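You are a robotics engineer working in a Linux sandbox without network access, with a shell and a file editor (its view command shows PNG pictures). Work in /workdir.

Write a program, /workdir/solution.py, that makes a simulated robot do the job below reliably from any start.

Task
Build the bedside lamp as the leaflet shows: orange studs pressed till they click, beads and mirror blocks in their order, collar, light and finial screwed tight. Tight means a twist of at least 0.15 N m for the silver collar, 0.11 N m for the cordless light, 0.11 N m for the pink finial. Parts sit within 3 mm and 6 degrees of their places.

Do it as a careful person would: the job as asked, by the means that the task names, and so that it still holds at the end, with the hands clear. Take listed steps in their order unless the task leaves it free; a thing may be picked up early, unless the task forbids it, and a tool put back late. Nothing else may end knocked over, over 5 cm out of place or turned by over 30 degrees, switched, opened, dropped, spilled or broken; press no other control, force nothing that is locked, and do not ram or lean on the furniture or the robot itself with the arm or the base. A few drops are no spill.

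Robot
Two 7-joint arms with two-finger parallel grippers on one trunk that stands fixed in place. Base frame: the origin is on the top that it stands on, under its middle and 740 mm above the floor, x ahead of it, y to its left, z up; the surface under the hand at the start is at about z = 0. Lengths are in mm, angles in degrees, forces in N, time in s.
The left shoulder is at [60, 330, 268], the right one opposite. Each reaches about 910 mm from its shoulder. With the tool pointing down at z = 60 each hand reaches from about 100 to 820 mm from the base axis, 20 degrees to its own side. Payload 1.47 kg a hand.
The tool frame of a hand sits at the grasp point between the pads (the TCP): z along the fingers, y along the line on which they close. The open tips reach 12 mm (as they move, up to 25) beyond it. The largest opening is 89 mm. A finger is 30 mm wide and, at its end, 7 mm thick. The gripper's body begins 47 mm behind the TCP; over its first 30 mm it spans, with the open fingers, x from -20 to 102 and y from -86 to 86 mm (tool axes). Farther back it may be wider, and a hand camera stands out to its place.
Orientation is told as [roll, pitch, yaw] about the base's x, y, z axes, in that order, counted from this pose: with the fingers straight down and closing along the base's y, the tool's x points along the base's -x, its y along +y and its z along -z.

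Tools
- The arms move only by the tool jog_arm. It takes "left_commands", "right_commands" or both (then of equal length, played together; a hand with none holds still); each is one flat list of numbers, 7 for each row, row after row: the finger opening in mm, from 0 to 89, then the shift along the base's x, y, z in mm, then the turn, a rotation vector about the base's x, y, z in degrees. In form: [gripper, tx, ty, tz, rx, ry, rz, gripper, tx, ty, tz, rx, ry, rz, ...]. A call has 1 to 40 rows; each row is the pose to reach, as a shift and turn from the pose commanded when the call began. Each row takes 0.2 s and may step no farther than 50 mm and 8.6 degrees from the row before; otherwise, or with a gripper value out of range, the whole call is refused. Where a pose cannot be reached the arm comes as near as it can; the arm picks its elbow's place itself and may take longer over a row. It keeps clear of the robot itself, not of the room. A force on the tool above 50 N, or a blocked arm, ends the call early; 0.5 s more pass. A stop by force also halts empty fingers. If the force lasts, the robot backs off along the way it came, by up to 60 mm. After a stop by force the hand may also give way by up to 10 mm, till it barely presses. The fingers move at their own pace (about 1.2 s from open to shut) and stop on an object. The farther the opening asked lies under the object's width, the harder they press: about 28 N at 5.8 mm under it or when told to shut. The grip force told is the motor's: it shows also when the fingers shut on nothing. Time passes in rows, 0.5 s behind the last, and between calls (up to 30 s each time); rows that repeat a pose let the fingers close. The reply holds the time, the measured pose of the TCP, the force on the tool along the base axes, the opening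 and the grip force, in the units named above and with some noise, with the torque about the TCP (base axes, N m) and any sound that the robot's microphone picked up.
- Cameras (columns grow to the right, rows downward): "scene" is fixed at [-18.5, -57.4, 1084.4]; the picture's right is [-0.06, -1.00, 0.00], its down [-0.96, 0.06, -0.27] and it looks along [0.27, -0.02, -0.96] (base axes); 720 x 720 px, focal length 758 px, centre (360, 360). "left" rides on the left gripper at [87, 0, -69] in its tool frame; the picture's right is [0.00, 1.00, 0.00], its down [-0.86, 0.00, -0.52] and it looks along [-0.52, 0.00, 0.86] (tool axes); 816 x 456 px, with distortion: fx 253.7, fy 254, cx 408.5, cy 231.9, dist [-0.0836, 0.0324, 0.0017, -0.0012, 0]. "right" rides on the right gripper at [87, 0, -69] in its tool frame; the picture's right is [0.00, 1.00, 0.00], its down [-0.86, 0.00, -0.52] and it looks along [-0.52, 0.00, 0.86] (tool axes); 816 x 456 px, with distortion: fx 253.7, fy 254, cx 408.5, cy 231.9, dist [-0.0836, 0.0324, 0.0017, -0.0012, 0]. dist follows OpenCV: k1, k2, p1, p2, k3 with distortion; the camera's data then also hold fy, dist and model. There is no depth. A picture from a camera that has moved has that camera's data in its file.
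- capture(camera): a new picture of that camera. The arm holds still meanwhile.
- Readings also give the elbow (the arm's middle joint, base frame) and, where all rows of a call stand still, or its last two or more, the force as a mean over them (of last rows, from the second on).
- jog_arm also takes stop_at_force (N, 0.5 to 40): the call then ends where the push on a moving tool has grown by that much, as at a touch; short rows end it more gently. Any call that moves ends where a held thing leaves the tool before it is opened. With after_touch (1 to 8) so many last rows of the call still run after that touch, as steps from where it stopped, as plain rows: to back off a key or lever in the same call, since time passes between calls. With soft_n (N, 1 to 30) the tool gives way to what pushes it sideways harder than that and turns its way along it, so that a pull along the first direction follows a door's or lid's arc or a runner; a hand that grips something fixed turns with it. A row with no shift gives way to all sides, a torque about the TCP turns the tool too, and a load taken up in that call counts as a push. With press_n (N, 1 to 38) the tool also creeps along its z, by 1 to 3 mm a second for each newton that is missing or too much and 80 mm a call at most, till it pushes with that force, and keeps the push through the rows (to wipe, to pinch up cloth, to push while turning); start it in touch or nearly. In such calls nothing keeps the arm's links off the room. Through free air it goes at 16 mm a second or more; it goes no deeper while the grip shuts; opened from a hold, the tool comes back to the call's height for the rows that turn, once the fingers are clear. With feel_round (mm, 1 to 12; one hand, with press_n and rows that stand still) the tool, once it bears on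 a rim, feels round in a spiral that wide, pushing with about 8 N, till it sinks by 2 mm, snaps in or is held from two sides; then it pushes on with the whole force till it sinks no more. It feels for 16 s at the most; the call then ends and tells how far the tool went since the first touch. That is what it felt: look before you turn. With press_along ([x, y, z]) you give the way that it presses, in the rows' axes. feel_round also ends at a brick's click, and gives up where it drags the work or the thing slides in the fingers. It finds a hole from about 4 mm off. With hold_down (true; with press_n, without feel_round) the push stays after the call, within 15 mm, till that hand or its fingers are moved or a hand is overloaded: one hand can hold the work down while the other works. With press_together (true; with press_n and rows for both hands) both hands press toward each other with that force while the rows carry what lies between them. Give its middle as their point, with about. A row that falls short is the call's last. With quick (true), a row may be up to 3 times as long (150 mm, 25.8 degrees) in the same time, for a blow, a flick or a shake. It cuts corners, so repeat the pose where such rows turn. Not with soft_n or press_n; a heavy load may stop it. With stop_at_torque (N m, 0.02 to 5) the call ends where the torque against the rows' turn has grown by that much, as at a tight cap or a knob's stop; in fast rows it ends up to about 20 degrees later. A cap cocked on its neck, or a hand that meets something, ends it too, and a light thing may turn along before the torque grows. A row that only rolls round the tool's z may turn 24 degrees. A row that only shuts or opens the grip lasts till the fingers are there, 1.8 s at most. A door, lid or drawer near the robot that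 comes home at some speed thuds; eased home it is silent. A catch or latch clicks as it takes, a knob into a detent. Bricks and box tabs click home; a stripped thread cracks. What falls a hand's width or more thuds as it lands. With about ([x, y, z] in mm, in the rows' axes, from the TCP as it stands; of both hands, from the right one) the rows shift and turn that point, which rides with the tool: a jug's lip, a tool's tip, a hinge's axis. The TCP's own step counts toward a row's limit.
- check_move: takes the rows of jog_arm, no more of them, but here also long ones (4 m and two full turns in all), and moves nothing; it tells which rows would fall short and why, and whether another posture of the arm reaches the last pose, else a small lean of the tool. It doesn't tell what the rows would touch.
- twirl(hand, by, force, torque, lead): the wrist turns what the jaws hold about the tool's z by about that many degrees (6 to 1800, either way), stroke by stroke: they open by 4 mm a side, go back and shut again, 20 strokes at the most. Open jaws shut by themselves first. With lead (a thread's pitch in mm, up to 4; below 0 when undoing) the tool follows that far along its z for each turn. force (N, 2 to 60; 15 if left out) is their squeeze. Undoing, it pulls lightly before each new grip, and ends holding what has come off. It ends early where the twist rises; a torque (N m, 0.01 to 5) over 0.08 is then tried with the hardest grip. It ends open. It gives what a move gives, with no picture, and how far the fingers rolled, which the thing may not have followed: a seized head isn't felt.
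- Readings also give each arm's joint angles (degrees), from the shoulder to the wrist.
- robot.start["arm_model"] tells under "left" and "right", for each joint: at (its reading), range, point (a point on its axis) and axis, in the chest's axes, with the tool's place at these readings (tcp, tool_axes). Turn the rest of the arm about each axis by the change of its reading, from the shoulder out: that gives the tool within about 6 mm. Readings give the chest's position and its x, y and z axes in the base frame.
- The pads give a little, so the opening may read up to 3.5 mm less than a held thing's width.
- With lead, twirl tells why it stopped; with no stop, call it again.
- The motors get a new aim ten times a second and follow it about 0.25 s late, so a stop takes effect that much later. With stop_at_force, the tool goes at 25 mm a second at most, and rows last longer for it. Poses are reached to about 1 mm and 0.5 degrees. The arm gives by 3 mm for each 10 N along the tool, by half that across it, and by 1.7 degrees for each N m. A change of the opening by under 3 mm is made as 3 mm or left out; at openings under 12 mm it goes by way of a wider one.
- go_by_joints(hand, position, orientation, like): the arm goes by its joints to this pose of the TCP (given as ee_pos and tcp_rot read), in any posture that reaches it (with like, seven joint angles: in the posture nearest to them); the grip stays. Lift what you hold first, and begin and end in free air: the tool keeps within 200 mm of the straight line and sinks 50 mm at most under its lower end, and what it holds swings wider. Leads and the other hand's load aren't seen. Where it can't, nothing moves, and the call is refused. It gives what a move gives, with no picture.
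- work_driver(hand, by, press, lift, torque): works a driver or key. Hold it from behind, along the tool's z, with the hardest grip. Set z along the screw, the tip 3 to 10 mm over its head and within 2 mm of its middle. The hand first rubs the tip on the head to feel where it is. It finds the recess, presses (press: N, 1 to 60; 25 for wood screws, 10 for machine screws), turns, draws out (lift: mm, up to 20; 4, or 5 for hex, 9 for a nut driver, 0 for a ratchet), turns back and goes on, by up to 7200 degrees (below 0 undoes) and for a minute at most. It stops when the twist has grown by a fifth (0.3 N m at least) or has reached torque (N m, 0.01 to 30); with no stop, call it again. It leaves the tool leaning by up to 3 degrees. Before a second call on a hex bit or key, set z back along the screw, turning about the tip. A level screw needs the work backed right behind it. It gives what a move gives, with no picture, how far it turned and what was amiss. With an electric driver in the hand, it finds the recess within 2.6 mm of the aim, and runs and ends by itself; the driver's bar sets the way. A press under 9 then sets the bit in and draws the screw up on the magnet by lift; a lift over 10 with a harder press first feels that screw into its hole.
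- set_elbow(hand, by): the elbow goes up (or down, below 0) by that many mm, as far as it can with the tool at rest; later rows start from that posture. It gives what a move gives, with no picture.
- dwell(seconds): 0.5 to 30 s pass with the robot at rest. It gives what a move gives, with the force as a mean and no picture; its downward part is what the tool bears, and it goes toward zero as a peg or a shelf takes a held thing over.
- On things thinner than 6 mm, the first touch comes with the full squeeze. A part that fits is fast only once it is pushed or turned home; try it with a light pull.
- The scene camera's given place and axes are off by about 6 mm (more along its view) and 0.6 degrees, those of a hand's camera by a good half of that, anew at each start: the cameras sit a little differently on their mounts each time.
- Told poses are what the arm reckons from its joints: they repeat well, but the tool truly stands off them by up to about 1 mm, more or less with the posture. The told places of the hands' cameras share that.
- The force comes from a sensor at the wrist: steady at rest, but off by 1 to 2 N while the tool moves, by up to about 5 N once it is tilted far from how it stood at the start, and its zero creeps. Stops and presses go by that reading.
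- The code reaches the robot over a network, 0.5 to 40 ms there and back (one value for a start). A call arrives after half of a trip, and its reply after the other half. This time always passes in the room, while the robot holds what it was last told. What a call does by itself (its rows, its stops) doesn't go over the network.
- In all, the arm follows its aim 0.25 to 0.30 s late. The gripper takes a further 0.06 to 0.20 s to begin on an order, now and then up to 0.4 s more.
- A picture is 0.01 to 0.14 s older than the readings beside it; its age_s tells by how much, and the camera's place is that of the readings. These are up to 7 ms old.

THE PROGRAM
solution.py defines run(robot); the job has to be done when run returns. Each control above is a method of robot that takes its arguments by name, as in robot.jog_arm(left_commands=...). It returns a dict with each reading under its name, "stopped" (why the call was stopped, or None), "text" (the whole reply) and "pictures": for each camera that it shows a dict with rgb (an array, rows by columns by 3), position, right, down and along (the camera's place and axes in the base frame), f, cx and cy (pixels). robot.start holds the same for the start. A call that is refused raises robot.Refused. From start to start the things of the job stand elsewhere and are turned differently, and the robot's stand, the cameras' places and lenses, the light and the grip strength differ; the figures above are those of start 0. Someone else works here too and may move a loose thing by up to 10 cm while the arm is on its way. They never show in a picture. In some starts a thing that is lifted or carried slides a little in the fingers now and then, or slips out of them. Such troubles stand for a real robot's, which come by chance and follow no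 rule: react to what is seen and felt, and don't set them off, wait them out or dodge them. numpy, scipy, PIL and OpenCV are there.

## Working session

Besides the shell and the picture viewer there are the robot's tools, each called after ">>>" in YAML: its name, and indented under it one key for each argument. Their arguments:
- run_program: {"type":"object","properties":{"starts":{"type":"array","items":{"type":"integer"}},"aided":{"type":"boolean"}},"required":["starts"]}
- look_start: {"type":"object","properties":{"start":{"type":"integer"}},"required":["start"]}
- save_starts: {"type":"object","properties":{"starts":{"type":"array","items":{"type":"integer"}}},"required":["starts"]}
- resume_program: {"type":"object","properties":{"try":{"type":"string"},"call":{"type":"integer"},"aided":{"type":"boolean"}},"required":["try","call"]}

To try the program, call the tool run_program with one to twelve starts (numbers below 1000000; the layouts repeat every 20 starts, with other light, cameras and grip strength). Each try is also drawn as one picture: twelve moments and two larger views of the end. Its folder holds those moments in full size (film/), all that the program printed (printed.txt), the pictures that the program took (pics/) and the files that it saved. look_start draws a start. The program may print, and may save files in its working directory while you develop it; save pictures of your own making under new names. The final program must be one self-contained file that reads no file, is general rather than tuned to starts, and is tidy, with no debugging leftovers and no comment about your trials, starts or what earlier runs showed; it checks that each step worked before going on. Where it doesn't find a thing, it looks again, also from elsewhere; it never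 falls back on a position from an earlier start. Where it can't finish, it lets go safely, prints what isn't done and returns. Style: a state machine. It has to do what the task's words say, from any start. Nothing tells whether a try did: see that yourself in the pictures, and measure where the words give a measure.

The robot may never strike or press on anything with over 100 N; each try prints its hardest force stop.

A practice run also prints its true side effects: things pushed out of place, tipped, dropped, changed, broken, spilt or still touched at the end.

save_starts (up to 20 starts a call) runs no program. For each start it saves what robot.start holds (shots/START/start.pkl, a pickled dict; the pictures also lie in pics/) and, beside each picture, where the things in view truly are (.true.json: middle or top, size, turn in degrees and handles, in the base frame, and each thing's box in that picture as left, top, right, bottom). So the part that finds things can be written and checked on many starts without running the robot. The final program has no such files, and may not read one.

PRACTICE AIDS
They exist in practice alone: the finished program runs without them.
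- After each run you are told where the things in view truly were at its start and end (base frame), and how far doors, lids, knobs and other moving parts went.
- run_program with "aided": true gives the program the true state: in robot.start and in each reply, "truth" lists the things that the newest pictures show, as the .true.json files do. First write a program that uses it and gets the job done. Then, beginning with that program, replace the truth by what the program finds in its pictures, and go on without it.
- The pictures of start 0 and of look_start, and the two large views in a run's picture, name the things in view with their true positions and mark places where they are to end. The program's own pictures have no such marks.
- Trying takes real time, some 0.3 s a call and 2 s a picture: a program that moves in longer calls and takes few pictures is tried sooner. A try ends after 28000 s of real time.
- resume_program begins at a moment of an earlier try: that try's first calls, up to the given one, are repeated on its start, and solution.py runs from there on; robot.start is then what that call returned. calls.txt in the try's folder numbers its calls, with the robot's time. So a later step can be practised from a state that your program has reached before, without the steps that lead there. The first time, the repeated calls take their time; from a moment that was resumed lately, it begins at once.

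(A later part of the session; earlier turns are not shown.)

```bash
cd /workdir; cat src/a_geometry.py src/b_robot.py src/c_kit.py
```

```text
"""Builds the bedside lamp: studs, beads and mirror blocks, collar, light, shade, finial.

Lengths are in mm, angles in degrees, forces in N. Every place is found anew with the
hand cameras; only the shapes of the robot and of the kit are known beforehand.
"""
from contextlib import suppress
from dataclasses import dataclass, field
from itertools import product

import cv2
import numpy as np
from scipy.spatial.transform import Rotation

UP = np.array([0.0, 0.0, 1.0])
TOOL_DOWN = np.diag([-1.0, 1.0, -1.0])


class Setback(Exception):
    """A step did not go as planned; the state machine looks again and retries."""


# ----------------------------------------------------------------------------- geometry

def unit(v):
    return v / np.maximum(np.linalg.norm(v, axis=-1, keepdims=True), 1e-9)


def turn(vector):
    """Rotation matrix of a rotation vector."""
    return Rotation.from_rotvec(vector, degrees=True).as_matrix()


def turn_between(start, end):
    """Rotation vector that takes one orientation to another."""
    return Rotation.from_matrix(end @ np.swapaxes(start, -1, -2)).as_rotvec(degrees=True)


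def heading(angle):
    return np.array([np.cos(np.radians(angle)), np.sin(np.radians(angle)), 0.0])


def bearing(v):
    return np.degrees(np.arctan2(v[1], v[0]))


def wrap(angle, period=360.0):
    return (angle + period / 2) % period - period / 2


def angle_between(a, b):
    return np.degrees(np.arccos(np.clip(a @ b, -1.0, 1.0)))


def apart(a, b):
    """Distance seen from above."""
    return float(np.hypot(a[0] - b[0], a[1] - b[1]))


def hand_frame(yaw, lean=0.0):
    """Tool axes; a positive lean raises the camera's side of the hand."""
    return turn(UP * yaw) @ turn([0.0, lean, 0.0]) @ TOOL_DOWN


def upright_frame(axis, yaw=0.0):
    """Axes of a thing that was turned by yaw and then tipped so that its z lies along axis."""
    hinge = np.cross(UP, axis)
    hinge = unit(hinge) if np.linalg.norm(hinge) > 1e-6 else np.array([1.0, 0.0, 0.0])
    return turn(hinge * angle_between(UP, axis)) @ turn(UP * yaw)


@dataclass
class Solid:
    """A box, or with round set a cylinder along its z, that the robot keeps clear of."""
    centre: np.ndarray
    half: np.ndarray
    frame: np.ndarray = field(default_factory=lambda: np.eye(3))
    round: bool = False

    @classmethod
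    def box(cls, low, high):
        low, high = np.array(low, float), np.array(high, float)
        return cls((low + high) / 2, (high - low) / 2)

    @classmethod
    def rod(cls, a, b, radius):
        a, b = np.array(a, float), np.array(b, float)
        half = np.array([radius, radius, np.linalg.norm(b - a) / 2])
        return cls((a + b) / 2, half, upright_frame(unit(b - a)), True)

    def distance(self, points):
        local = np.abs((points - self.centre) @ self.frame)
        if self.round:
            local = np.stack([np.hypot(local[..., 0], local[..., 1]), local[..., 2]], -1)
        over = local - (self.half[1:] if self.round else self.half)
        outside = np.maximum(over, 0)
        return np.sqrt((outside * outside).sum(-1)) + np.minimum(over.max(-1), 0)


def clearance(solids, points, radii=0.0, enough=40.0):
    """Least gap between the solids and each set of points (the last axis but one)."""
    gap = np.full(points.shape[:-2], enough)
    flat = points.reshape(-1, 3)
    low, high = flat.min(0), flat.max(0)
    for solid in solids:
        reach = np.abs(solid.frame) @ solid.half + enough + np.max(radii)
        if np.all(solid.centre + reach > low) and np.all(solid.centre - reach < high):
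            gap = np.minimum(gap, (solid.distance(points) - radii).min(-1))
    return gap


# ----------------------------------------------------------------------------- the robot's shape

FULL_OPEN = 89.0
SPREAD = 14.0        # by which the open fingers are wider than a part
POST_IN_HAND = 45.0  # how far a post can reach in behind the TCP
FINGER_HALF_WIDTH = 16.0
LENS = np.array([87.0, 0.0, -69.0])
LENS_AXIS = np.array([-0.5172, 0.0, 0.8558])
STAND = [Solid.rod((0, 0, 0), (0, 0, 28), 53), Solid.rod((0, 0, 0), (0, 0, 75), 40),
         Solid.box((-106, -27, 71), (76, 27, 99)), Solid.rod((0, 0, 97), (-170, 0, 750), 22)]


def tip_reach(opening):
    """How far the finger tips stand beyond the TCP; they swing on links 55 mm long."""
    return np.sqrt(55.0 ** 2 - (opening / 2 - 9.0) ** 2) - 30.0


def lattice(xs, ys, zs):
    return np.stack(np.meshgrid(xs, ys, zs, indexing="ij"), -1).reshape(-1, 3)


def finger_points(opening):
    """Points on both fingers and their links, in the tool frame."""
    tip, inner = tip_reach(opening), opening / 2
    across = np.linspace(-FINGER_HALF_WIDTH, FINGER_HALF_WIDTH, 5)
    one = np.vstack([lattice(across, [inner, inner + 7], [tip, tip - 6]),
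                     lattice(across, [inner, inner + 14], tip - np.array([12, 24, 36, 48])),
                     lattice([-7, 7], [inner + 26], [tip - 46]),
                     lattice([-7, 7], [62 + max(0, opening - 18) * 0.34], [-46, -58, -72])])
    return np.vstack([one, one * [1, -1, 1]])


def body_points():
    """Points on the gripper's body, the box on its back and the camera, in the tool frame."""
    around = np.radians(np.arange(0, 360, 18))
    oval = np.sign([np.cos(around), np.sin(around)]) * np.abs([np.cos(around), np.sin(around)]) ** 0.7
    rings = [np.c_[oval[0] * x, oval[1] * y, np.full(len(around), z)] for z, x, y in
             ((-47, 24, 52), (-72, 28, 53), (-98, 31, 51), (-124, 34, 47), (-150, 37, 41), (-185, 37, 37))]
    camera = lattice([-13, 13], [-13, 0, 13], [-26, -13, 0]) @ turn([0, -31.1, 0]).T + LENS
    bracket = np.vstack([np.linspace([37, y, -120], [78, y, -92], 5) for y in (-7, 7)])
    return np.vstack(rings + [lattice([-12, 0, 12], np.linspace(-40, 40, 7), [-47]), camera, bracket,
                              lattice([-44, -56], [-18, -6, 6, 18], [-80, -100, -121])])


BODY = body_points()


def placed(points, position, frame):
    """Points given in a frame, for one pose or an array of poses."""
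    return points @ np.swapaxes(frame, -1, -2) + position[..., None, :]


class Chain:
    """Kinematics of one arm, for many postures at once."""
    LINK_RADII = np.array([72.0, 72, 72, 72, 70, 62, 58, 62, 78, 52, 46])

    def __init__(self, model, origin):
        self.at = np.array(model["at"], float)
        self.low, self.high = np.array(model["range"], float).T
        self.points = np.array(model["point"], float) + origin
        self.axes = unit(np.array(model["axis"], float))
        self.tcp = np.array(model["tcp"], float) + origin
        self.frame = Rotation.from_matrix(np.array(model["tool_axes"], float).T).as_matrix()
        self.cross = np.array([np.cross(np.eye(3), axis) for axis in self.axes])
        self.shoulder = self.points[0]
        foot = self.shoulder * [1, 1, 0]
        self.column = [Solid.rod(foot, foot + UP * 20, 65), Solid.rod(foot, foot + UP * 160, 50),
                       Solid.rod(foot + UP * 160, self.shoulder + UP * 50, 85),
                       Solid.box(foot + [-105, -30, 0], foot + [0, 30, 70])]

    def forward(self, q):
        """Tool position, tool axes, joint points and joint axes of postures q."""
        angles = np.radians(q - self.at)[..., None, None]
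        frame, shift = np.tile(np.eye(3), (len(q), 1, 1)), np.zeros((len(q), 3))
        points, axes = [], []
        for i, cross in enumerate(self.cross):
            points.append(frame @ self.points[i] + shift)
            axes.append(frame @ self.axes[i])
            frame = frame @ (np.eye(3) + np.sin(angles[:, i]) * cross + (1 - np.cos(angles[:, i])) * (cross @ cross))
            shift = points[i] - frame @ self.points[i]
        return frame @ self.tcp + shift, frame @ self.frame, np.stack(points, 1), np.stack(axes, 1)

    def pose(self, q):
        position, frame, _, _ = self.forward(q[None])
        return position[0], frame[0]

    def follow(self, q, position, frame, steps=4, settle=False):
        """Least joint motion to a pose, as the robot does it; settle also raises the elbow."""
        q = np.array(q, float)
        for step in range(steps + 1):
            at, axes, points, spins = self.forward(q)
            error = np.c_[(position - at) / 300, np.radians(turn_between(axes, frame))]
            if step == steps:
                return q, np.abs(error).max(1) < 0.004
            jacobian = np.concatenate([np.cross(spins, at[:, None] - points) / 300, spins], 2)
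            flipped = np.swapaxes(jacobian, 1, 2)
            inverse = jacobian @ np.linalg.inv(flipped @ jacobian + 1e-4 * np.eye(6))
            move = (inverse @ error[..., None])[..., 0]
            if settle and step < steps - 3:
                wish = np.radians(-q * [0, 0, 0.4, 0, 0.1, 0, 0])[..., None]
                move += (wish - inverse @ (flipped @ wish))[..., 0]
            q += np.degrees(move * np.minimum(1, 0.5 / (np.abs(move).max(1, keepdims=True) + 1e-9)))
            if settle:
                q[:, 6] = wrap(q[:, 6])
                q[:, :6] = np.clip(q[:, :6], self.low[:6], self.high[:6])

    def solve(self, position, frame):
        """Elbow-up postures for an array of poses, and which of them reach their pose."""
        wrist = position - frame[:, :, 2] * 200 - self.shoulder
        q = np.tile([0.0, -10.0, 0.0, 120.0, 0.0, 60.0, 0.0], (len(position), 1))
        q[:, 0] = np.degrees(np.arctan2(wrist[:, 1], wrist[:, 0])) * self.axes[0, 2]
        _, axes, _, spins = self.forward(q)
        roll = np.einsum("ni,ni->n", np.cross(axes[:, :, 1], frame[:, :, 1]), spins[:, 6])
        q[:, 6] = np.degrees(np.arctan2(roll, np.einsum("ni,ni->n", axes[:, :, 1], frame[:, :, 1])))
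        return self.follow(q, position, frame, 22, settle=True)

    def slack(self, q):
        """Degrees left to the nearest joint limit or to a stretched elbow."""
        return np.minimum(np.minimum(q - self.low, self.high - q).min(-1), q[..., 3] - 30)

    def links(self, q):
        """Centres of the balls that wrap the arm's links, from the shoulder to the flange."""
        points = self.forward(q)[2]
        shoulder, elbow, wrist, flange = points[:, 1], points[:, 3], points[:, 5], points[:, 6]
        return np.stack([shoulder + (elbow - shoulder) * s for s in (0.25, 0.5, 0.75, 1)]
                        + [elbow + (wrist - elbow) * s for s in (0.2, 0.4, 0.6, 0.8, 1)]
                        + [wrist + (flange - wrist) * s for s in (0.55, 1)], 1)


def hand_outlines(opening):
    """The convex pieces of the gripper that show in its camera's picture, in the tool frame."""
    tip, inner = tip_reach(opening), opening / 2
    finger = np.vstack([lattice([-14, 14], [inner, inner + 7], [tip]),
                        lattice([-16, 16], [inner, inner + 14], [tip - 12, tip - 48])])
    link = np.vstack([lattice([-17, 17], [inner, inner + 30], [tip - 44]), lattice([-17, 17], [25, 90], [-60])])
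    return [finger, link, finger * [1, -1, 1], link * [1, -1, 1], lattice([-24, 24], [-52, 52], [-47, -80])]


# ----------------------------------------------------------------------------- the kit

PLAIN, BRIGHT, DARK = np.zeros(3), np.array([1.0, 0, 0]), np.array([-1.0, 0, 0])
TINTS = {"orange": [0, 1, 0], "blue": [0, -1, 0], "pink": [0, 0, 1]}


def edge(point, along, one, other, crease=True, weight=1.0, tint=PLAIN):
    """A sample of an edge: its middle, the stretch it stands for and the normals of its two faces.

    An edge that is no crease shows only as part of the outline. The tint tells how the part differs
    there from what lies behind it.
    """
    return np.array([point, along, one, other, [crease, weight, 0], tint], float)


def turned_edges(profile, sides=36, sharp=50.0, weight=1.0, tint=PLAIN):
    """Edge samples of a turned or square piece, given as (radius, height) from its foot up."""
    profile = np.array(profile, float)
    slopes = unit(np.diff(profile, axis=0))
    outward = np.c_[slopes[:, 1], -slopes[:, 0]]
    half = 180.0 / sides
    corner = 1 / np.cos(np.radians(half)) if sides == 4 else 1.0
    rows = []

    def add(a, b, *looks):
        count = int(np.ceil(np.linalg.norm(b - a) / 4))
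        rows.extend(edge(a + (b - a) * (i + 0.5) / count, (b - a) / count, *looks) for i in range(count))

    for angle in np.arange(sides) * 2 * half:
        left, right = ([heading(angle + side) * r * corner + UP * z for r, z in profile] for side in (-half, half))
        faces, following = ([heading(angle + side) * r + UP * z for r, z in outward] for side in (0, 2 * half))
        for i in range(len(profile)):
            below, above = faces[max(i - 1, 0)], faces[min(i, len(faces) - 1)]
            if below is above and abs(below[2]) == 1 and profile[i, 0] < 5:
                add(*(left[i], right[i])[::int(below[2])], below, above, True, 2 * weight, BRIGHT)
            else:
                add(left[i], right[i], below, above, below is above or angle_between(below, above) > sharp, weight, tint)
            if i and profile[i, 1] > profile[i - 1, 1]:
                add(right[i - 1], right[i], below, following[i - 1], False, weight, tint)
    return np.array(rows)


def moved_edges(edges, position, frame=np.eye(3)):
    edges = np.concatenate([edges[:, :4] @ frame.T, edges[:, 4:]], 1)
    edges[:, 0] += position
    return edges


def dot_edges(middle, radius, weight):
    """The rim of a small bright face that looks up."""
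    return np.array([edge(middle + heading(angle) * radius, heading(angle - 90) * radius * np.pi / 6, UP, UP, True, weight, BRIGHT)
                     for angle in range(0, 360, 30)])


def spoke_edges(inner, outer, height, width):
    return np.array([edge(heading(angle) * r + heading(angle + 90) * side + UP * height, heading(angle) * 4, UP, UP)
                     for angle in (0, 120, 240) for r in np.arange(inner, outer, 4) for side in (-width / 2, width / 2)])


def finger_edges():
    """The outline of the fully open fingers as their camera sees it, in the tool frame."""
    x, y, z = np.eye(3)
    lines = (((14, 52.5, -2), (14, 52.5, 9), x, y), ((14, 53.5, -22), (14, 53.5, -10), x, y),
             ((14, 47.5, 11.35), (14, 51.5, 11.35), x, z), ((-10, 44.4, 10.2), (9, 44.4, 10.2), -y, z),
             ((-14.4, 44.4, -12), (-14.4, 44.4, 6), -y, -x))
    one = np.array([edge(point, np.subtract(b, a) / 4, face, other, tint=DARK)
                    for a, b, face, other in lines for point in np.linspace(a, b, 4)])
    return np.vstack([one, moved_edges(one, 0, np.diag([1, -1, 1]))])


@dataclass(eq=False)
class Kind:
    """Shape and look of a part; heights count from its foot along its axis."""
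    name: str
    colour: str
    blocks: tuple            # (radius, from, to) of the solids that wrap it
    edges: np.ndarray
    period: int = 0          # turn about its axis after which it looks the same; 0 if round
    tilts: tuple = ()        # tilts at which it can come to rest, other than upright
    wobble: float = 5.0      # tilt from which it still falls back on its foot
    grip: float = 0.0        # height that goes between the pads
    depth: float = 0.0       # how far the finger tips reach beyond that
    width: float = 0.0       # the opening that it is held with
    twist: float = 0.0       # N m to which it is screwed, somewhat over the least that is asked
    pitch: float = 1.25      # of its thread

    def __post_init__(self):
        self.radius, self.height = self.blocks[0][0], self.blocks[-1][2]
        self.square = self.period == 90


def bead(colour, look):
    profile = ((4, 0), (12.5, 0), (16.5, 2.5), (16.5, 10.5), (12.5, 13), (4, 13))
    edges = turned_edges(profile, sharp=90, tint=TINTS.get(look, PLAIN))
    return Kind(colour + " bead", look, ((16.5, 0, 13),), edges, tilts=(28, 90), wobble=40, grip=6.5, depth=4.5, width=31.5)


FINGERS = Kind("fingers", "black", ((0, 0, 0),), finger_edges())
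MAT_TOP = 10.0
PLATE_TOP, POST_TOP = 22.0, 167.0
PINS = np.array([[36.0, 36, 0], [-36, 36, 0], [-36, -36, 0], [36, -36, 0]])
BASE = Kind("lamp base", "dark", ((50, 0, PLATE_TOP), (4, PLATE_TOP, POST_TOP)), np.vstack(
    [turned_edges(((50, 20), (0, 20)), 4), turned_edges(((4, 100), (4, 166), (0, 166)), 12, sharp=100)]
    + [dot_edges(pin + UP * 30.5, 2.5, 4) for pin in PINS]), period=90)
STUD = Kind("orange stud", "orange", ((9, 0, 18),),
            turned_edges(((2.7, 0), (8.6, 0), (8.6, 12.8), (3.8, 18), (0, 18)), sharp=80, tint=TINTS["orange"]),
            tilts=(90, 180), wobble=28, grip=8, depth=4.5, width=17.3)
BLACK_BEAD, PINK_BEAD, BLUE_BEAD = bead("black", "dark"), bead("pink", "pink"), bead("blue", "blue")
BLOCK = Kind("mirror block", "pale", ((14, 0, 28),), turned_edges(((4.3, 0.7), (13.8, 0.7), (13.8, 27.3), (4.3, 27.3)), 4),
             period=90, tilts=(25, 90), wobble=25, grip=20, depth=17.5, width=27.9)
COLLAR = Kind("silver collar", "pale", ((14.5, 0, 16), (4, 16, 24)), np.vstack(
    [turned_edges(((4, 0), (14.4, 0), (14.4, 15.5), (0, 15.5))), turned_edges(((3.2, 19), (3.2, 24), (0, 24)), 12)]),
    tilts=(28, 90, 146), wobble=36, grip=8, depth=5, width=27.5, twist=0.21)
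LIGHT = Kind("cordless light", "pale", ((21, 0, 54), (3, 54, 73)), np.vstack(
    [turned_edges(((4, 0), (21, 0), (21, 12))), turned_edges(((21, 12), (21, 53), (0, 53))),
     turned_edges(((2.5, 57), (2.5, 72), (0, 72)), 12)]), tilts=(90,), grip=40, depth=10, width=39.5, twist=0.16)
SHADE = Kind("lamp shade", "pale", ((62.5, 0, 74), (12.5, 74, 82)), np.vstack(
    [turned_edges(((62.4, 0), (62.4, 74), (0, 74)), 48), turned_edges(((12.5, 82), (3, 82)), 24),
     spoke_edges(18, 58, 72.3, 3.7)]), period=120, grip=79.5, depth=4.5, width=24.0)
FINIAL = Kind("pink finial", "pink", ((12, 0, 22),),
              turned_edges(((3, 0), (12, 0), (12, 15.5), (4, 22), (0, 22)), sharp=80, tint=TINTS["pink"]),
              tilts=(90, 180), wobble=30, grip=8, depth=5, width=23.0, twist=0.16, pitch=0.8)


@dataclass(eq=False)
class Part:
    """A part with the place of its foot's middle and its axes."""
    kind: Kind
    foot: np.ndarray
    frame: np.ndarray
    score: float = 0.0
    evidence: float = 0.0

    @property
    def axis(self):
        return self.frame[:, 2]

    @property
    def tilt(self):
        return angle_between(UP, self.axis)

    @property
    def yaw(self):
        return bearing(self.frame[:, 0])

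    @property
    def centre(self):
        """Middle of its body."""
        return self.at(self.kind.blocks[0][2] / 2)

    @property
    def bottom(self):
        """Height of its lowest point."""
        return self.points()[:, 2].min() if self.tilt > 1 else self.foot[2]

    def at(self, height):
        return self.foot + self.axis * height

    def is_same(self, other):
        return other is not None and other.kind is self.kind and np.linalg.norm(other.foot - self.foot) < 10

    def moved(self, position, frame):
        """The same part as seen from outside a frame that stands at this pose."""
        return Part(self.kind, frame @ self.foot + position, frame @ self.frame, self.score)

    def seen_from(self, position, frame):
        return self.moved(-position @ frame, frame.T)

    def points(self):
        return placed(self.kind.edges[::3, 0], self.foot, self.frame)

    def solids(self):
        return [Solid(self.at((low + high) / 2), np.array([r, r, (high - low) / 2]), self.frame, not self.kind.square)
                for r, low, high in self.kind.blocks]


@dataclass(eq=False)
class Step:
    """One step of the leaflet."""
    kind: Kind
    place: np.ndarray        # of the part's foot, in the axes of the lamp's base
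    lead_in: float           # how far over that place it meets its pin or post

    @property
    def part(self):
        return Part(self.kind, self.place, np.eye(3))


STACK = ((BLACK_BEAD, 22), (BLOCK, 35), (PINK_BEAD, 63), (BLOCK, 76), (BLUE_BEAD, 104), (BLOCK, 117), (BLACK_BEAD, 145))
LEAFLET = ([Step(STUD, pin + UP * PLATE_TOP, 8.5) for pin in PINS]
           + [Step(kind, UP * height, POST_TOP - height) for kind, height in STACK]
           + [Step(COLLAR, UP * 158, 9), Step(LIGHT, UP * 174.6, 7.5), Step(SHADE, UP * 158.6, 17), Step(FINIAL, UP * 240.6, 7)])
```

```bash
cd /workdir; cat src/d_vision.py src/e_room.py
```

```text
# ----------------------------------------------------------------------------- pictures

class Mount:
    """How a camera sits on its hand: as told, and the error (shift and turn in its own axes) of that."""

    def __init__(self, picture, position, frame):
        axes = Rotation.from_matrix(np.array([picture[key] for key in ("right", "down", "along")]).T).as_matrix()
        self.place, self.axes = (picture["position"] - position) @ frame, frame.T @ axes
        self.error = np.zeros(6)


def sample(image, pixels):
    """The image's values at these places."""
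    if not pixels.size:
        return np.zeros((*pixels.shape[:-1], 3))
    flat = np.clip(pixels.reshape(-1, 2), -9, 9999).astype(np.float32)
    rows = np.pad(flat, ((0, -len(flat) % 512), (0, 0))).reshape(-1, 512, 2)
    values = cv2.remap(image, rows, None, cv2.INTER_LINEAR)
    return values.reshape(rows.shape[0] * 512, -1)[:len(flat)].reshape(*pixels.shape[:-1], -1)


class View:
    """One picture of a hand camera, with its colours balanced on the grey mat."""

    def __init__(self, picture, mount, fingers, opening):
        self.mount, self.fingers = mount, fingers
        self.focal = np.array([picture["f"], picture.get("fy", picture["f"])])
        self.middle = np.array([picture["cx"], picture["cy"]])
        self.distortion = picture.get("dist", np.zeros(5))
        self.settle()
        self.rgb = np.ascontiguousarray(picture["rgb"], np.uint8)
        self.free = np.zeros(self.rgb.shape[:2], np.uint8)
        self.free[5:-5, 5:-5] = 1
        for points in hand_outlines(opening):
            self.cover(placed(points, fingers.foot, fingers.frame))
        pixels = self.project(lattice(np.arange(200, 460, 8), np.arange(-330, 330, 8), [MAT_TOP]))
        mat = sample(self.rgb, pixels)[sample(self.free, pixels)[:, 0] > 0]
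        grey = mat[np.ptp(mat, axis=1) < 0.4 * mat.max(1)]
        self.grey = np.float32(np.median(grey, axis=0) if len(grey) > 30 else np.median(self.rgb)) + 1
        red, green, blue = cv2.split(cv2.GaussianBlur(self.rgb / self.grey, (0, 0), 0.6))
        light = red + green + blue + 0.4
        self.features = cv2.merge([np.log(light + 1.1), 1.3 * (red - blue) / light, (red + blue - 2 * green) / light])

    def settle(self):
        """Takes over the latest calibration."""
        mount, hand = self.mount, self.fingers
        self.position = hand.foot + hand.frame @ (mount.place + mount.axes @ mount.error[:3])
        self.axes = hand.frame @ mount.axes @ turn(mount.error[3:])

    def project(self, points):
        local = (points - self.position) @ self.axes
        depth = np.maximum(local[..., 2], np.hypot(local[..., 0], local[..., 1]) / 2.2 + 1e-6)
        x, y = local[..., 0] / depth, local[..., 1] / depth
        k1, k2, p1, p2, k3 = self.distortion
        r = x * x + y * y
        gain = 1 + r * (k1 + r * (k2 + r * k3))
        bent = [x * gain + 2 * p1 * x * y + p2 * (r + 2 * x * x), y * gain + 2 * p2 * x * y + p1 * (r + 2 * y * y)]
        return np.stack(bent, -1) * self.focal + self.middle

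    def cover(self, points):
        """Leaves out what lies behind these points."""
        hull = cv2.convexHull(self.project(points).astype(np.int32))
        cv2.fillConvexPoly(self.free, hull, 0)
        cv2.polylines(self.free, [hull], True, 0, 5)

    def shows(self, points):
        return sample(self.free, self.project(points))[..., 0] > 0

    def contrast(self, pixels, normals, signs):
        """How strongly the picture changes across these places; with signs, in that way only."""
        step = sample(self.features, pixels - normals * 0.8) - sample(self.features, pixels + normals * 0.8)
        return np.where(signs.any(-1), np.maximum((step * signs).sum(-1), 0), np.sqrt((step * step).sum(-1)))

    def outline(self, part):
        """The part's edges that show: points, pixels, outward normals, signs and weights in pixels."""
        edges = part.kind.edges
        sight = (self.position - part.foot) @ part.frame - edges[:, 0]
        one, other = (sight * edges[:, 2]).sum(1) > 0, (sight * edges[:, 3]).sum(1) > 0
        shown = (one != other) | (one & (edges[:, 4, 0] > 0))
        shown[shown] = self.shows(placed(edges[shown, 0], part.foot, part.frame)) | (part.kind is FINGERS)
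        edges, rim = edges[shown], (one != other)[shown]
        points, along, outward = np.moveaxis(edges[:, :3] + edges[:, 3:4] * [[0], [0], [1]], 1, 0) @ part.frame.T
        points = points + part.foot
        pixels, ahead, beside = self.project(np.stack([points, points + along, points + outward]))
        normals = unit((ahead - pixels)[:, ::-1] * [1, -1])
        normals[rim & (((beside - pixels) * normals).sum(1) < 0)] *= -1
        signs = edges[:, 5] * (rim | (edges[:, 2] == edges[:, 3]).all(1))[:, None]
        return points, pixels, normals, signs, np.linalg.norm(ahead - pixels, axis=1) * edges[:, 4, 1]


def firmness(contrast):
    """From 0 for the mat's grain to 1 for a sure edge."""
    return contrast ** 2 / (contrast ** 2 + 0.1 ** 2)


def match_edges(part, view, reach):
    """For each edge point of a part, the best edge of the picture within reach pixels.

    Gives the points, how their pixel moves across the edge for each mm, the miss in pixels,
    the edge's firmness and the length that the point stands for.
    """
    points, pixels, normals, signs, lengths = view.outline(part)
    if not len(points):
        return points, points, lengths, lengths, lengths
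    offsets = np.arange(-reach - 0.5, reach + 0.6, 0.5)
    across = view.contrast(pixels[:, None] + normals[:, None] * offsets[:, None], normals[:, None], signs[:, None])
    before, here, after = across[:, :-2], across[:, 1:-1], across[:, 2:]
    peaks = (here >= before) & (here > after)
    merit = peaks * np.sqrt(here) * firmness(here) * np.exp(-0.8 * (offsets[1:-1] / reach) ** 2)
    best = np.arange(len(points)), merit.argmax(1)
    bend = np.minimum(before[best] + after[best] - 2 * here[best], -1e-6)
    miss = offsets[best[1] + 1] + np.clip(0.25 * (before[best] - after[best]) / bend, -0.25, 0.25)
    slopes = ((view.project(points[:, None] + np.eye(3)) - pixels[:, None]) * normals[:, None]).sum(-1)
    return points, slopes, miss, firmness(here[best]) * peaks[best], lengths


def rate(part, views):
    """Scores a pose by the share of its outline that lies on edges, and by how much edge it explains."""
    found, whole = 0.0, 1e-6
    for view in views:
        _, _, miss, firm, lengths = match_edges(part, view, 2)
        found += lengths @ (firm * np.exp(-miss ** 2 / 1.5))
        whole += lengths.sum()
    part.score, part.evidence = found / whole, found - 0.25 * whole
    return part


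def adjust(sightings, reaches, mounts=()):
    """Moves parts, and with mounts also the cameras, till outlines and pictures agree.

    Each sighting is a part, its views, and the rows (shift in mm, turn in degrees) of the ways
    in which it may move, each as long as a likely error.
    """
    starts = np.cumsum([6 * len(mounts)] + [len(ways) for _, _, ways in sightings])
    mount_ways = np.array([5, 5, 5, 0.5, 0.5, 0.5])
    for reach in reaches:
        rows, misses, weights = [], [], []
        for (part, views, ways), start in zip(sightings, starts):
            for view in views:
                points, slopes, miss, firm, lengths = match_edges(part, view, reach)
                row = np.zeros((len(points), starts[-1]))
                row[:, start:start + len(ways)] = np.c_[slopes, np.radians(np.cross(points - part.centre, slopes))] @ ways.T
                if view.mount in mounts:
                    swing = np.radians(np.cross(points - view.position, slopes))
                    first = 6 * mounts.index(view.mount)
                    row[:, first:first + 6] = -np.c_[slopes @ view.axes, swing @ view.axes] * mount_ways
                rows.append(row), misses.append(miss), weights.append(firm * lengths)
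        rows, misses, weights = np.vstack(rows), np.concatenate(misses), np.concatenate(weights)
        step = np.zeros(starts[-1])
        for scale in (reach, reach / 2, reach / 3):
            weighted = rows.T * (weights / (1 + ((misses - rows @ step) / scale) ** 2) ** 2)
            step = np.linalg.solve(weighted @ rows + 3 * np.eye(len(step)), weighted @ misses)
        for i, mount in enumerate(mounts):
            mount.error += step[6 * i:6 * i + 6] * mount_ways
        for (part, views, ways), start in zip(sightings, starts):
            change = step[start:start + len(ways)] @ ways
            centre, spin = part.centre, turn(change[3:])
            part.foot, part.frame = centre + change[:3] + spin @ (part.foot - centre), spin @ part.frame
            for view in views if mounts else ():
                view.settle()


FIXED = np.zeros((0, 6))
SLIDING = np.diag([3.0, 3, 0, 0, 0, 3])[[0, 1, 5]]
SETTLING = np.diag([3.0, 3, 1, 0, 0, 3])[[0, 1, 2, 5]]
TUMBLING = np.diag([3.0, 3, 3, 6, 6, 6])


def slide(part, views, span):
    """Shifts a part over the table, by up to span, to where its outline meets the most edges."""
    steps = np.linspace(-span, span, 2 * int(np.ceil(span / 2)) + 1)
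    shifts = lattice(steps, steps, [0])
    found, whole = np.zeros(len(shifts)), 1e-6
    for view in views:
        points, pixels, normals, signs, lengths = view.outline(part)
        if len(points):
            moves = view.project(points + np.eye(3)[:, None]) - pixels
            found += firmness(view.contrast(pixels + np.tensordot(shifts, moves, 1), normals, signs)) @ lengths
            whole += lengths.sum()
    part.foot, part.evidence = part.foot + shifts[found.argmax()], found.max() - 0.25 * whole
    return part


def ranked(parts):
    return sorted(parts, key=lambda part: -part.evidence)


def likeness(colours, name):
    """From 0 to 1: how well these colours, balanced on the mat, go with a colour's name."""
    red, green, blue = np.moveaxis(colours + 0.03, -1, 0)
    warmth, redness, light = (red - blue) / (red + blue), (red - green) / (red + green), (red + green + blue) / 3
    plain = (0.2 - np.abs(warmth)) / 0.06
    measure = {"orange": (warmth - 0.45) / 0.2,
               "pink": np.minimum(redness - 0.25, 0.55 - warmth) / 0.1,
               "blue": (-0.15 - warmth) / 0.2,
               "dark": (0.75 - light) / 0.45,
               "pale": np.minimum(plain, (light - 0.6) / 0.2)}[name]
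    return np.clip(measure, 0, 1)


def seen_from_above(views, points, measure):
    """Mean over the views of what measure makes of the colours at a grid of points; steep views count more."""
    total, weights = 0.0, 1e-9
    for view in views:
        pixels = view.project(points)
        weight = sample(view.free, pixels)[..., 0] * unit(view.position - points)[..., 2] ** 3
        total, weights = total + weight * measure(sample(view.rgb, pixels) / view.grey, weight > 0), weights + weight
    return total / (weights + 0.05)


def standing_out(colours, shown, on_mat):
    """From 0 to 1: how much each colour of a grid differs from the ground round it."""
    shades = np.log(colours + 0.2)
    for ground in (on_mat, ~on_mat):
        shades[ground] -= np.median(shades[ground & shown], axis=0) if (ground & shown).any() else 0
    shades[~shown] = 0
    shades -= (cv2.medianBlur(np.clip(shades * 100 + 128, 0, 255).astype(np.uint8), 41) - 128.0) / 100
    return np.clip((np.abs(shades).max(-1) + np.abs(shades[..., 0] - shades[..., 2])) / 0.3 - 0.25, 0, 1)


# ----------------------------------------------------------------------------- the room

LEAST_SCORE = 0.25
DEBUG, RESULTS = [], []  # DEV


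def resting(kind, spot, floor, tilt=0.0, angle=0.0):
    """A part on a floor with its middle over a spot, turned or tipped towards some angle."""
    axis = UP * np.cos(np.radians(tilt)) + heading(angle) * np.sin(np.radians(tilt))
    part = Part(kind, np.zeros(3), upright_frame(axis, angle))
    part.foot = (spot - part.centre) * [1, 1, 0] + UP * (floor - part.bottom)
    return part


class Room:
    """What has been seen so far: the mat, the lamp as far as it is built, and the loose parts."""

    def __init__(self):
        self.mat = Solid.box((120, -600, -10), (470, 600, MAT_TOP))
        self.columns = []
        self.base = None
        self.loose = []
        self.built = []          # in the axes of the base, so that they move with it
        self.unchecked = False   # the step's part may be on the lamp, but that is not confirmed
        self.last_seen = None    # where something went missing

    @property
    def step(self):
        return LEAFLET[len(self.built)]

    @property
    def place(self):
        """The step's part as it is to end."""
        return self.on_base(self.step.part)

    def on_base(self, part):
        return part.moved(self.base.foot, self.base.frame)

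    def stack(self):
        """All that is or may be on the base, in its axes."""
        return self.built + ([self.step.part] if self.unchecked else [])

    def floor(self, point):
        """Height of what lies under a point: the table, the mat or the base's plate."""
        below = point * [1, 1, 0]
        height = MAT_TOP * (self.mat.distance(below) < 0)
        if self.base:
            height = height + PLATE_TOP * (self.base.solids()[0].distance(below + UP * (MAT_TOP + 5)) < 0)
        return height

    def top(self):
        """Height that a hand and its load have to pass over."""
        return MAT_TOP + max([POST_TOP] + [part.at(part.kind.height)[2] for part in self.stack()])

    def furniture(self):
        rail = self.mat.centre[0] + self.mat.half[0]
        lean = turn([0, 36, 0])
        leaflet = Solid(np.array([rail + 14, self.mat.centre[1], 0]) + lean @ [20, 0, 165],
                        np.array([20, 250, 175]), lean)
        return [Solid.box((-400, -900, -100), (900, 900, 0)), self.mat, leaflet,
                Solid.box((rail, -700, 0), (rail + 12, 700, 26)), Solid.box((rail + 215, -900, 0), (1200, 900, 1500))]

    def parts(self):
        return self.loose + ([self.base, *map(self.on_base, self.stack())] if self.base else [])

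    def solids(self, without=None):
        return self.furniture() + [solid for part in self.parts() if not part.is_same(without) for solid in part.solids()]

    def measure_mat(self, views):
        """Finds the mat's edges, where its grey meets the wood."""
        def span(xs, ys, axis):
            points = lattice(xs, ys, [MAT_TOP]).reshape(len(xs), -1, 3)
            woody = seen_from_above(views, points, lambda colours, _: colours[..., 0] > 1.3 * colours[..., 2] + 0.02)
            steps, wood = (xs, ys)[axis], np.median(woody, axis=1 - axis) > 0.5
            middle = len(steps) // 2
            if not (wood[:middle].any() and wood[middle:].any()):
                raise Setback("the mat's edges do not show")
            return steps[:middle][wood[:middle]].max() - 1, steps[middle:][wood[middle:]].min() + 1

        near, far = span(np.arange(60.0, 600), np.arange(-300.0, 300, 10), 0)
        right, left = span(np.arange(near + 20, far - 20, 8), np.arange(-680.0, 680), 1)
        self.mat = Solid.box((near, right, -10), (far, left, MAT_TOP))

    def best_views(self, point, views, most=5):
        """The nearest views in which nothing stands before a point."""
        solids = STAND + self.columns + [solid for part in self.parts()
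                                         if np.linalg.norm(part.centre - point) > 15 for solid in part.solids()]
        views = [view for view in views if view.shows(point)
                 and clearance(solids, np.linspace(point, view.position, 50)[2:], enough=1.0) > 0]
        return sorted(views, key=lambda view: np.linalg.norm(view.position - point))[:most]

    def locate(self, kind, spot, views, span=8.0):
        """The poses near a spot in which the part can rest, the one that fits the views best first."""
        if span > 12:
            turns = np.arange(0, kind.period if kind.square else 1, 10)
            guesses = [slide(resting(kind, spot, self.floor(spot), 0, angle), views[:3], span) for angle in turns]
            spot, span = ranked(guesses)[0].centre, 4.0
        floors = set(self.floor(spot + lattice([-1, 1], [-1, 1], [0]) * (kind.radius + 2)))
        poses = []
        for tilt in (0, *kind.tilts):
            angles = np.arange(0, kind.period or 1, 6) if tilt % 180 == 0 else np.arange(0, 360, 20)
            guesses = [slide(resting(kind, spot, floor, tilt, angle), views, span) for floor in floors for angle in angles]
            for guess in ranked(guesses)[:3]:
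                adjust([(guess, views, TUMBLING if tilt % 90 else SETTLING)], (3, 3, 2, 2, 2))
                sunk = min(np.array(list(floors)) - guess.bottom, key=abs)
                rate(guess, views)
                guess.evidence *= 1.0 if tilt == 0 else 0.9 if len(floors) > 1 or tilt > 45 else 0.65
                guess.evidence *= np.exp(-(sunk / 7) ** 2)
                guess.foot = guess.foot + UP * sunk * (tilt % 90 == 0)
                if tilt % 90 == 0 or guess.tilt > 12:
                    poses.append(guess)
        return ranked(poses)

    def locate_fitted(self, views):
        """The step's part as it sits over its place: how high, and how turned."""
        place = self.place
        guesses = [rate(Part(place.kind, place.at(height), turn(UP * angle) @ place.frame), views)
                   for angle in range(0, place.kind.period or 1, 5) for height in (0, 2, 4.5)]
        part = ranked(guesses)[0]
        adjust([(part, views, SETTLING[2:])], (3, 2, 2, 2))
        return rate(part, views)

    def forget_moved(self, views, around):
        """Drops the loose parts near a point that the views do not show where they were."""
        for part in [part for part in self.loose if apart(part.centre, around) < 160]:
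            near = self.best_views(part.centre, views)
            if len(near) > 1 and rate(slide(part, near, 2.0), near).score < 0.6 * LEAST_SCORE:
                audit('forgot', part, near)  # DEV
                self.loose.remove(part)

    def spots(self, kind, views):
        """Free places where something of this kind's size and colour shows, the likeliest first."""
        def measure(colours, shown):
            like = likeness(colours, kind.colour)
            return like * standing_out(colours, shown, floor > 0) if kind.colour == "pale" else like

        low, high = self.mat.centre - self.mat.half, self.mat.centre + self.mat.half
        xs = np.arange(low[0] - 230, high[0] + 15, 3)
        points = lattice(xs, np.arange(low[1] - 110, high[1] + 110, 3), [0]).reshape(len(xs), -1, 3)
        floor = self.floor(points)
        points[..., 2] = floor + min(kind.blocks[0][2] * 0.7, kind.radius * 1.4)
        evidence, size = np.float32(seen_from_above(views, points, measure)), kind.radius / 3
        evidence = cv2.GaussianBlur(evidence, (0, 0), size * 0.5) - 0.6 * cv2.GaussianBlur(evidence, (0, 0), size * 1.6)
        peaks = (evidence == cv2.dilate(evidence, np.ones((9, 9)))) & (evidence > 0.06)
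        peaks[:2] = peaks[:, :2] = peaks[:, -2:] = False
        return [spot for spot in points[peaks][np.argsort(-evidence[peaks])] if self.is_vacant(spot, 0)]

    def is_vacant(self, spot, radius):
        """Whether a thing of this radius can lie at a spot."""
        taken = STAND[:1] + self.columns + [part.solids()[-1 if part is self.base else 0] for part in self.parts()
                                            if part is self.base or part.foot[2] < 60]
        return (spot[0] < self.mat.centre[0] + self.mat.half[0]
                and clearance(taken, np.linspace(spot * [1, 1, 0], spot, 4)) > radius)

    def search(self, kinds, views, around=None):
        """Adds to the room as many parts of these kinds as show in the views."""
        wanted, found = list(kinds), []
        for kind in dict.fromkeys(kinds):
            spots = [spot for spot in self.spots(kind, views) if around is None or apart(spot, around) < 200]
            for spot in spots[:wanted.count(kind) + (3 if kind.radius > 30 else 12)]:
                near = self.best_views(spot, views)
                if len(near) > 1:
                    found.append(self.locate(kind, spot, near, 0.7 * kind.radius if kind.radius > 30 else 12.0)[0])
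        for part in sorted(found, key=lambda part: (part.kind.colour not in TINTS, -part.score)):
            if part.kind in wanted and part.score > LEAST_SCORE and self.is_vacant(part.centre, 0.4 * part.kind.radius):
                wanted.remove(part.kind)
                if part.kind is BASE:
                    self.set_base(part, views)
                else:
                    self.loose.append(part)
            elif DEBUG: DEBUG.append(part)  # DEV

    def set_base(self, base, views):
        """Takes a newly found base, turned by the quarter that fits the studs on it."""
        def evidence(turned):
            return sum(rate(part.moved(turned.foot, turned.frame), views).evidence for part in self.built)

        self.base = max((Part(BASE, base.foot, turn(UP * angle) @ base.frame, base.score) for angle in (0, 90, 180, 270)),
                        key=evidence)
```

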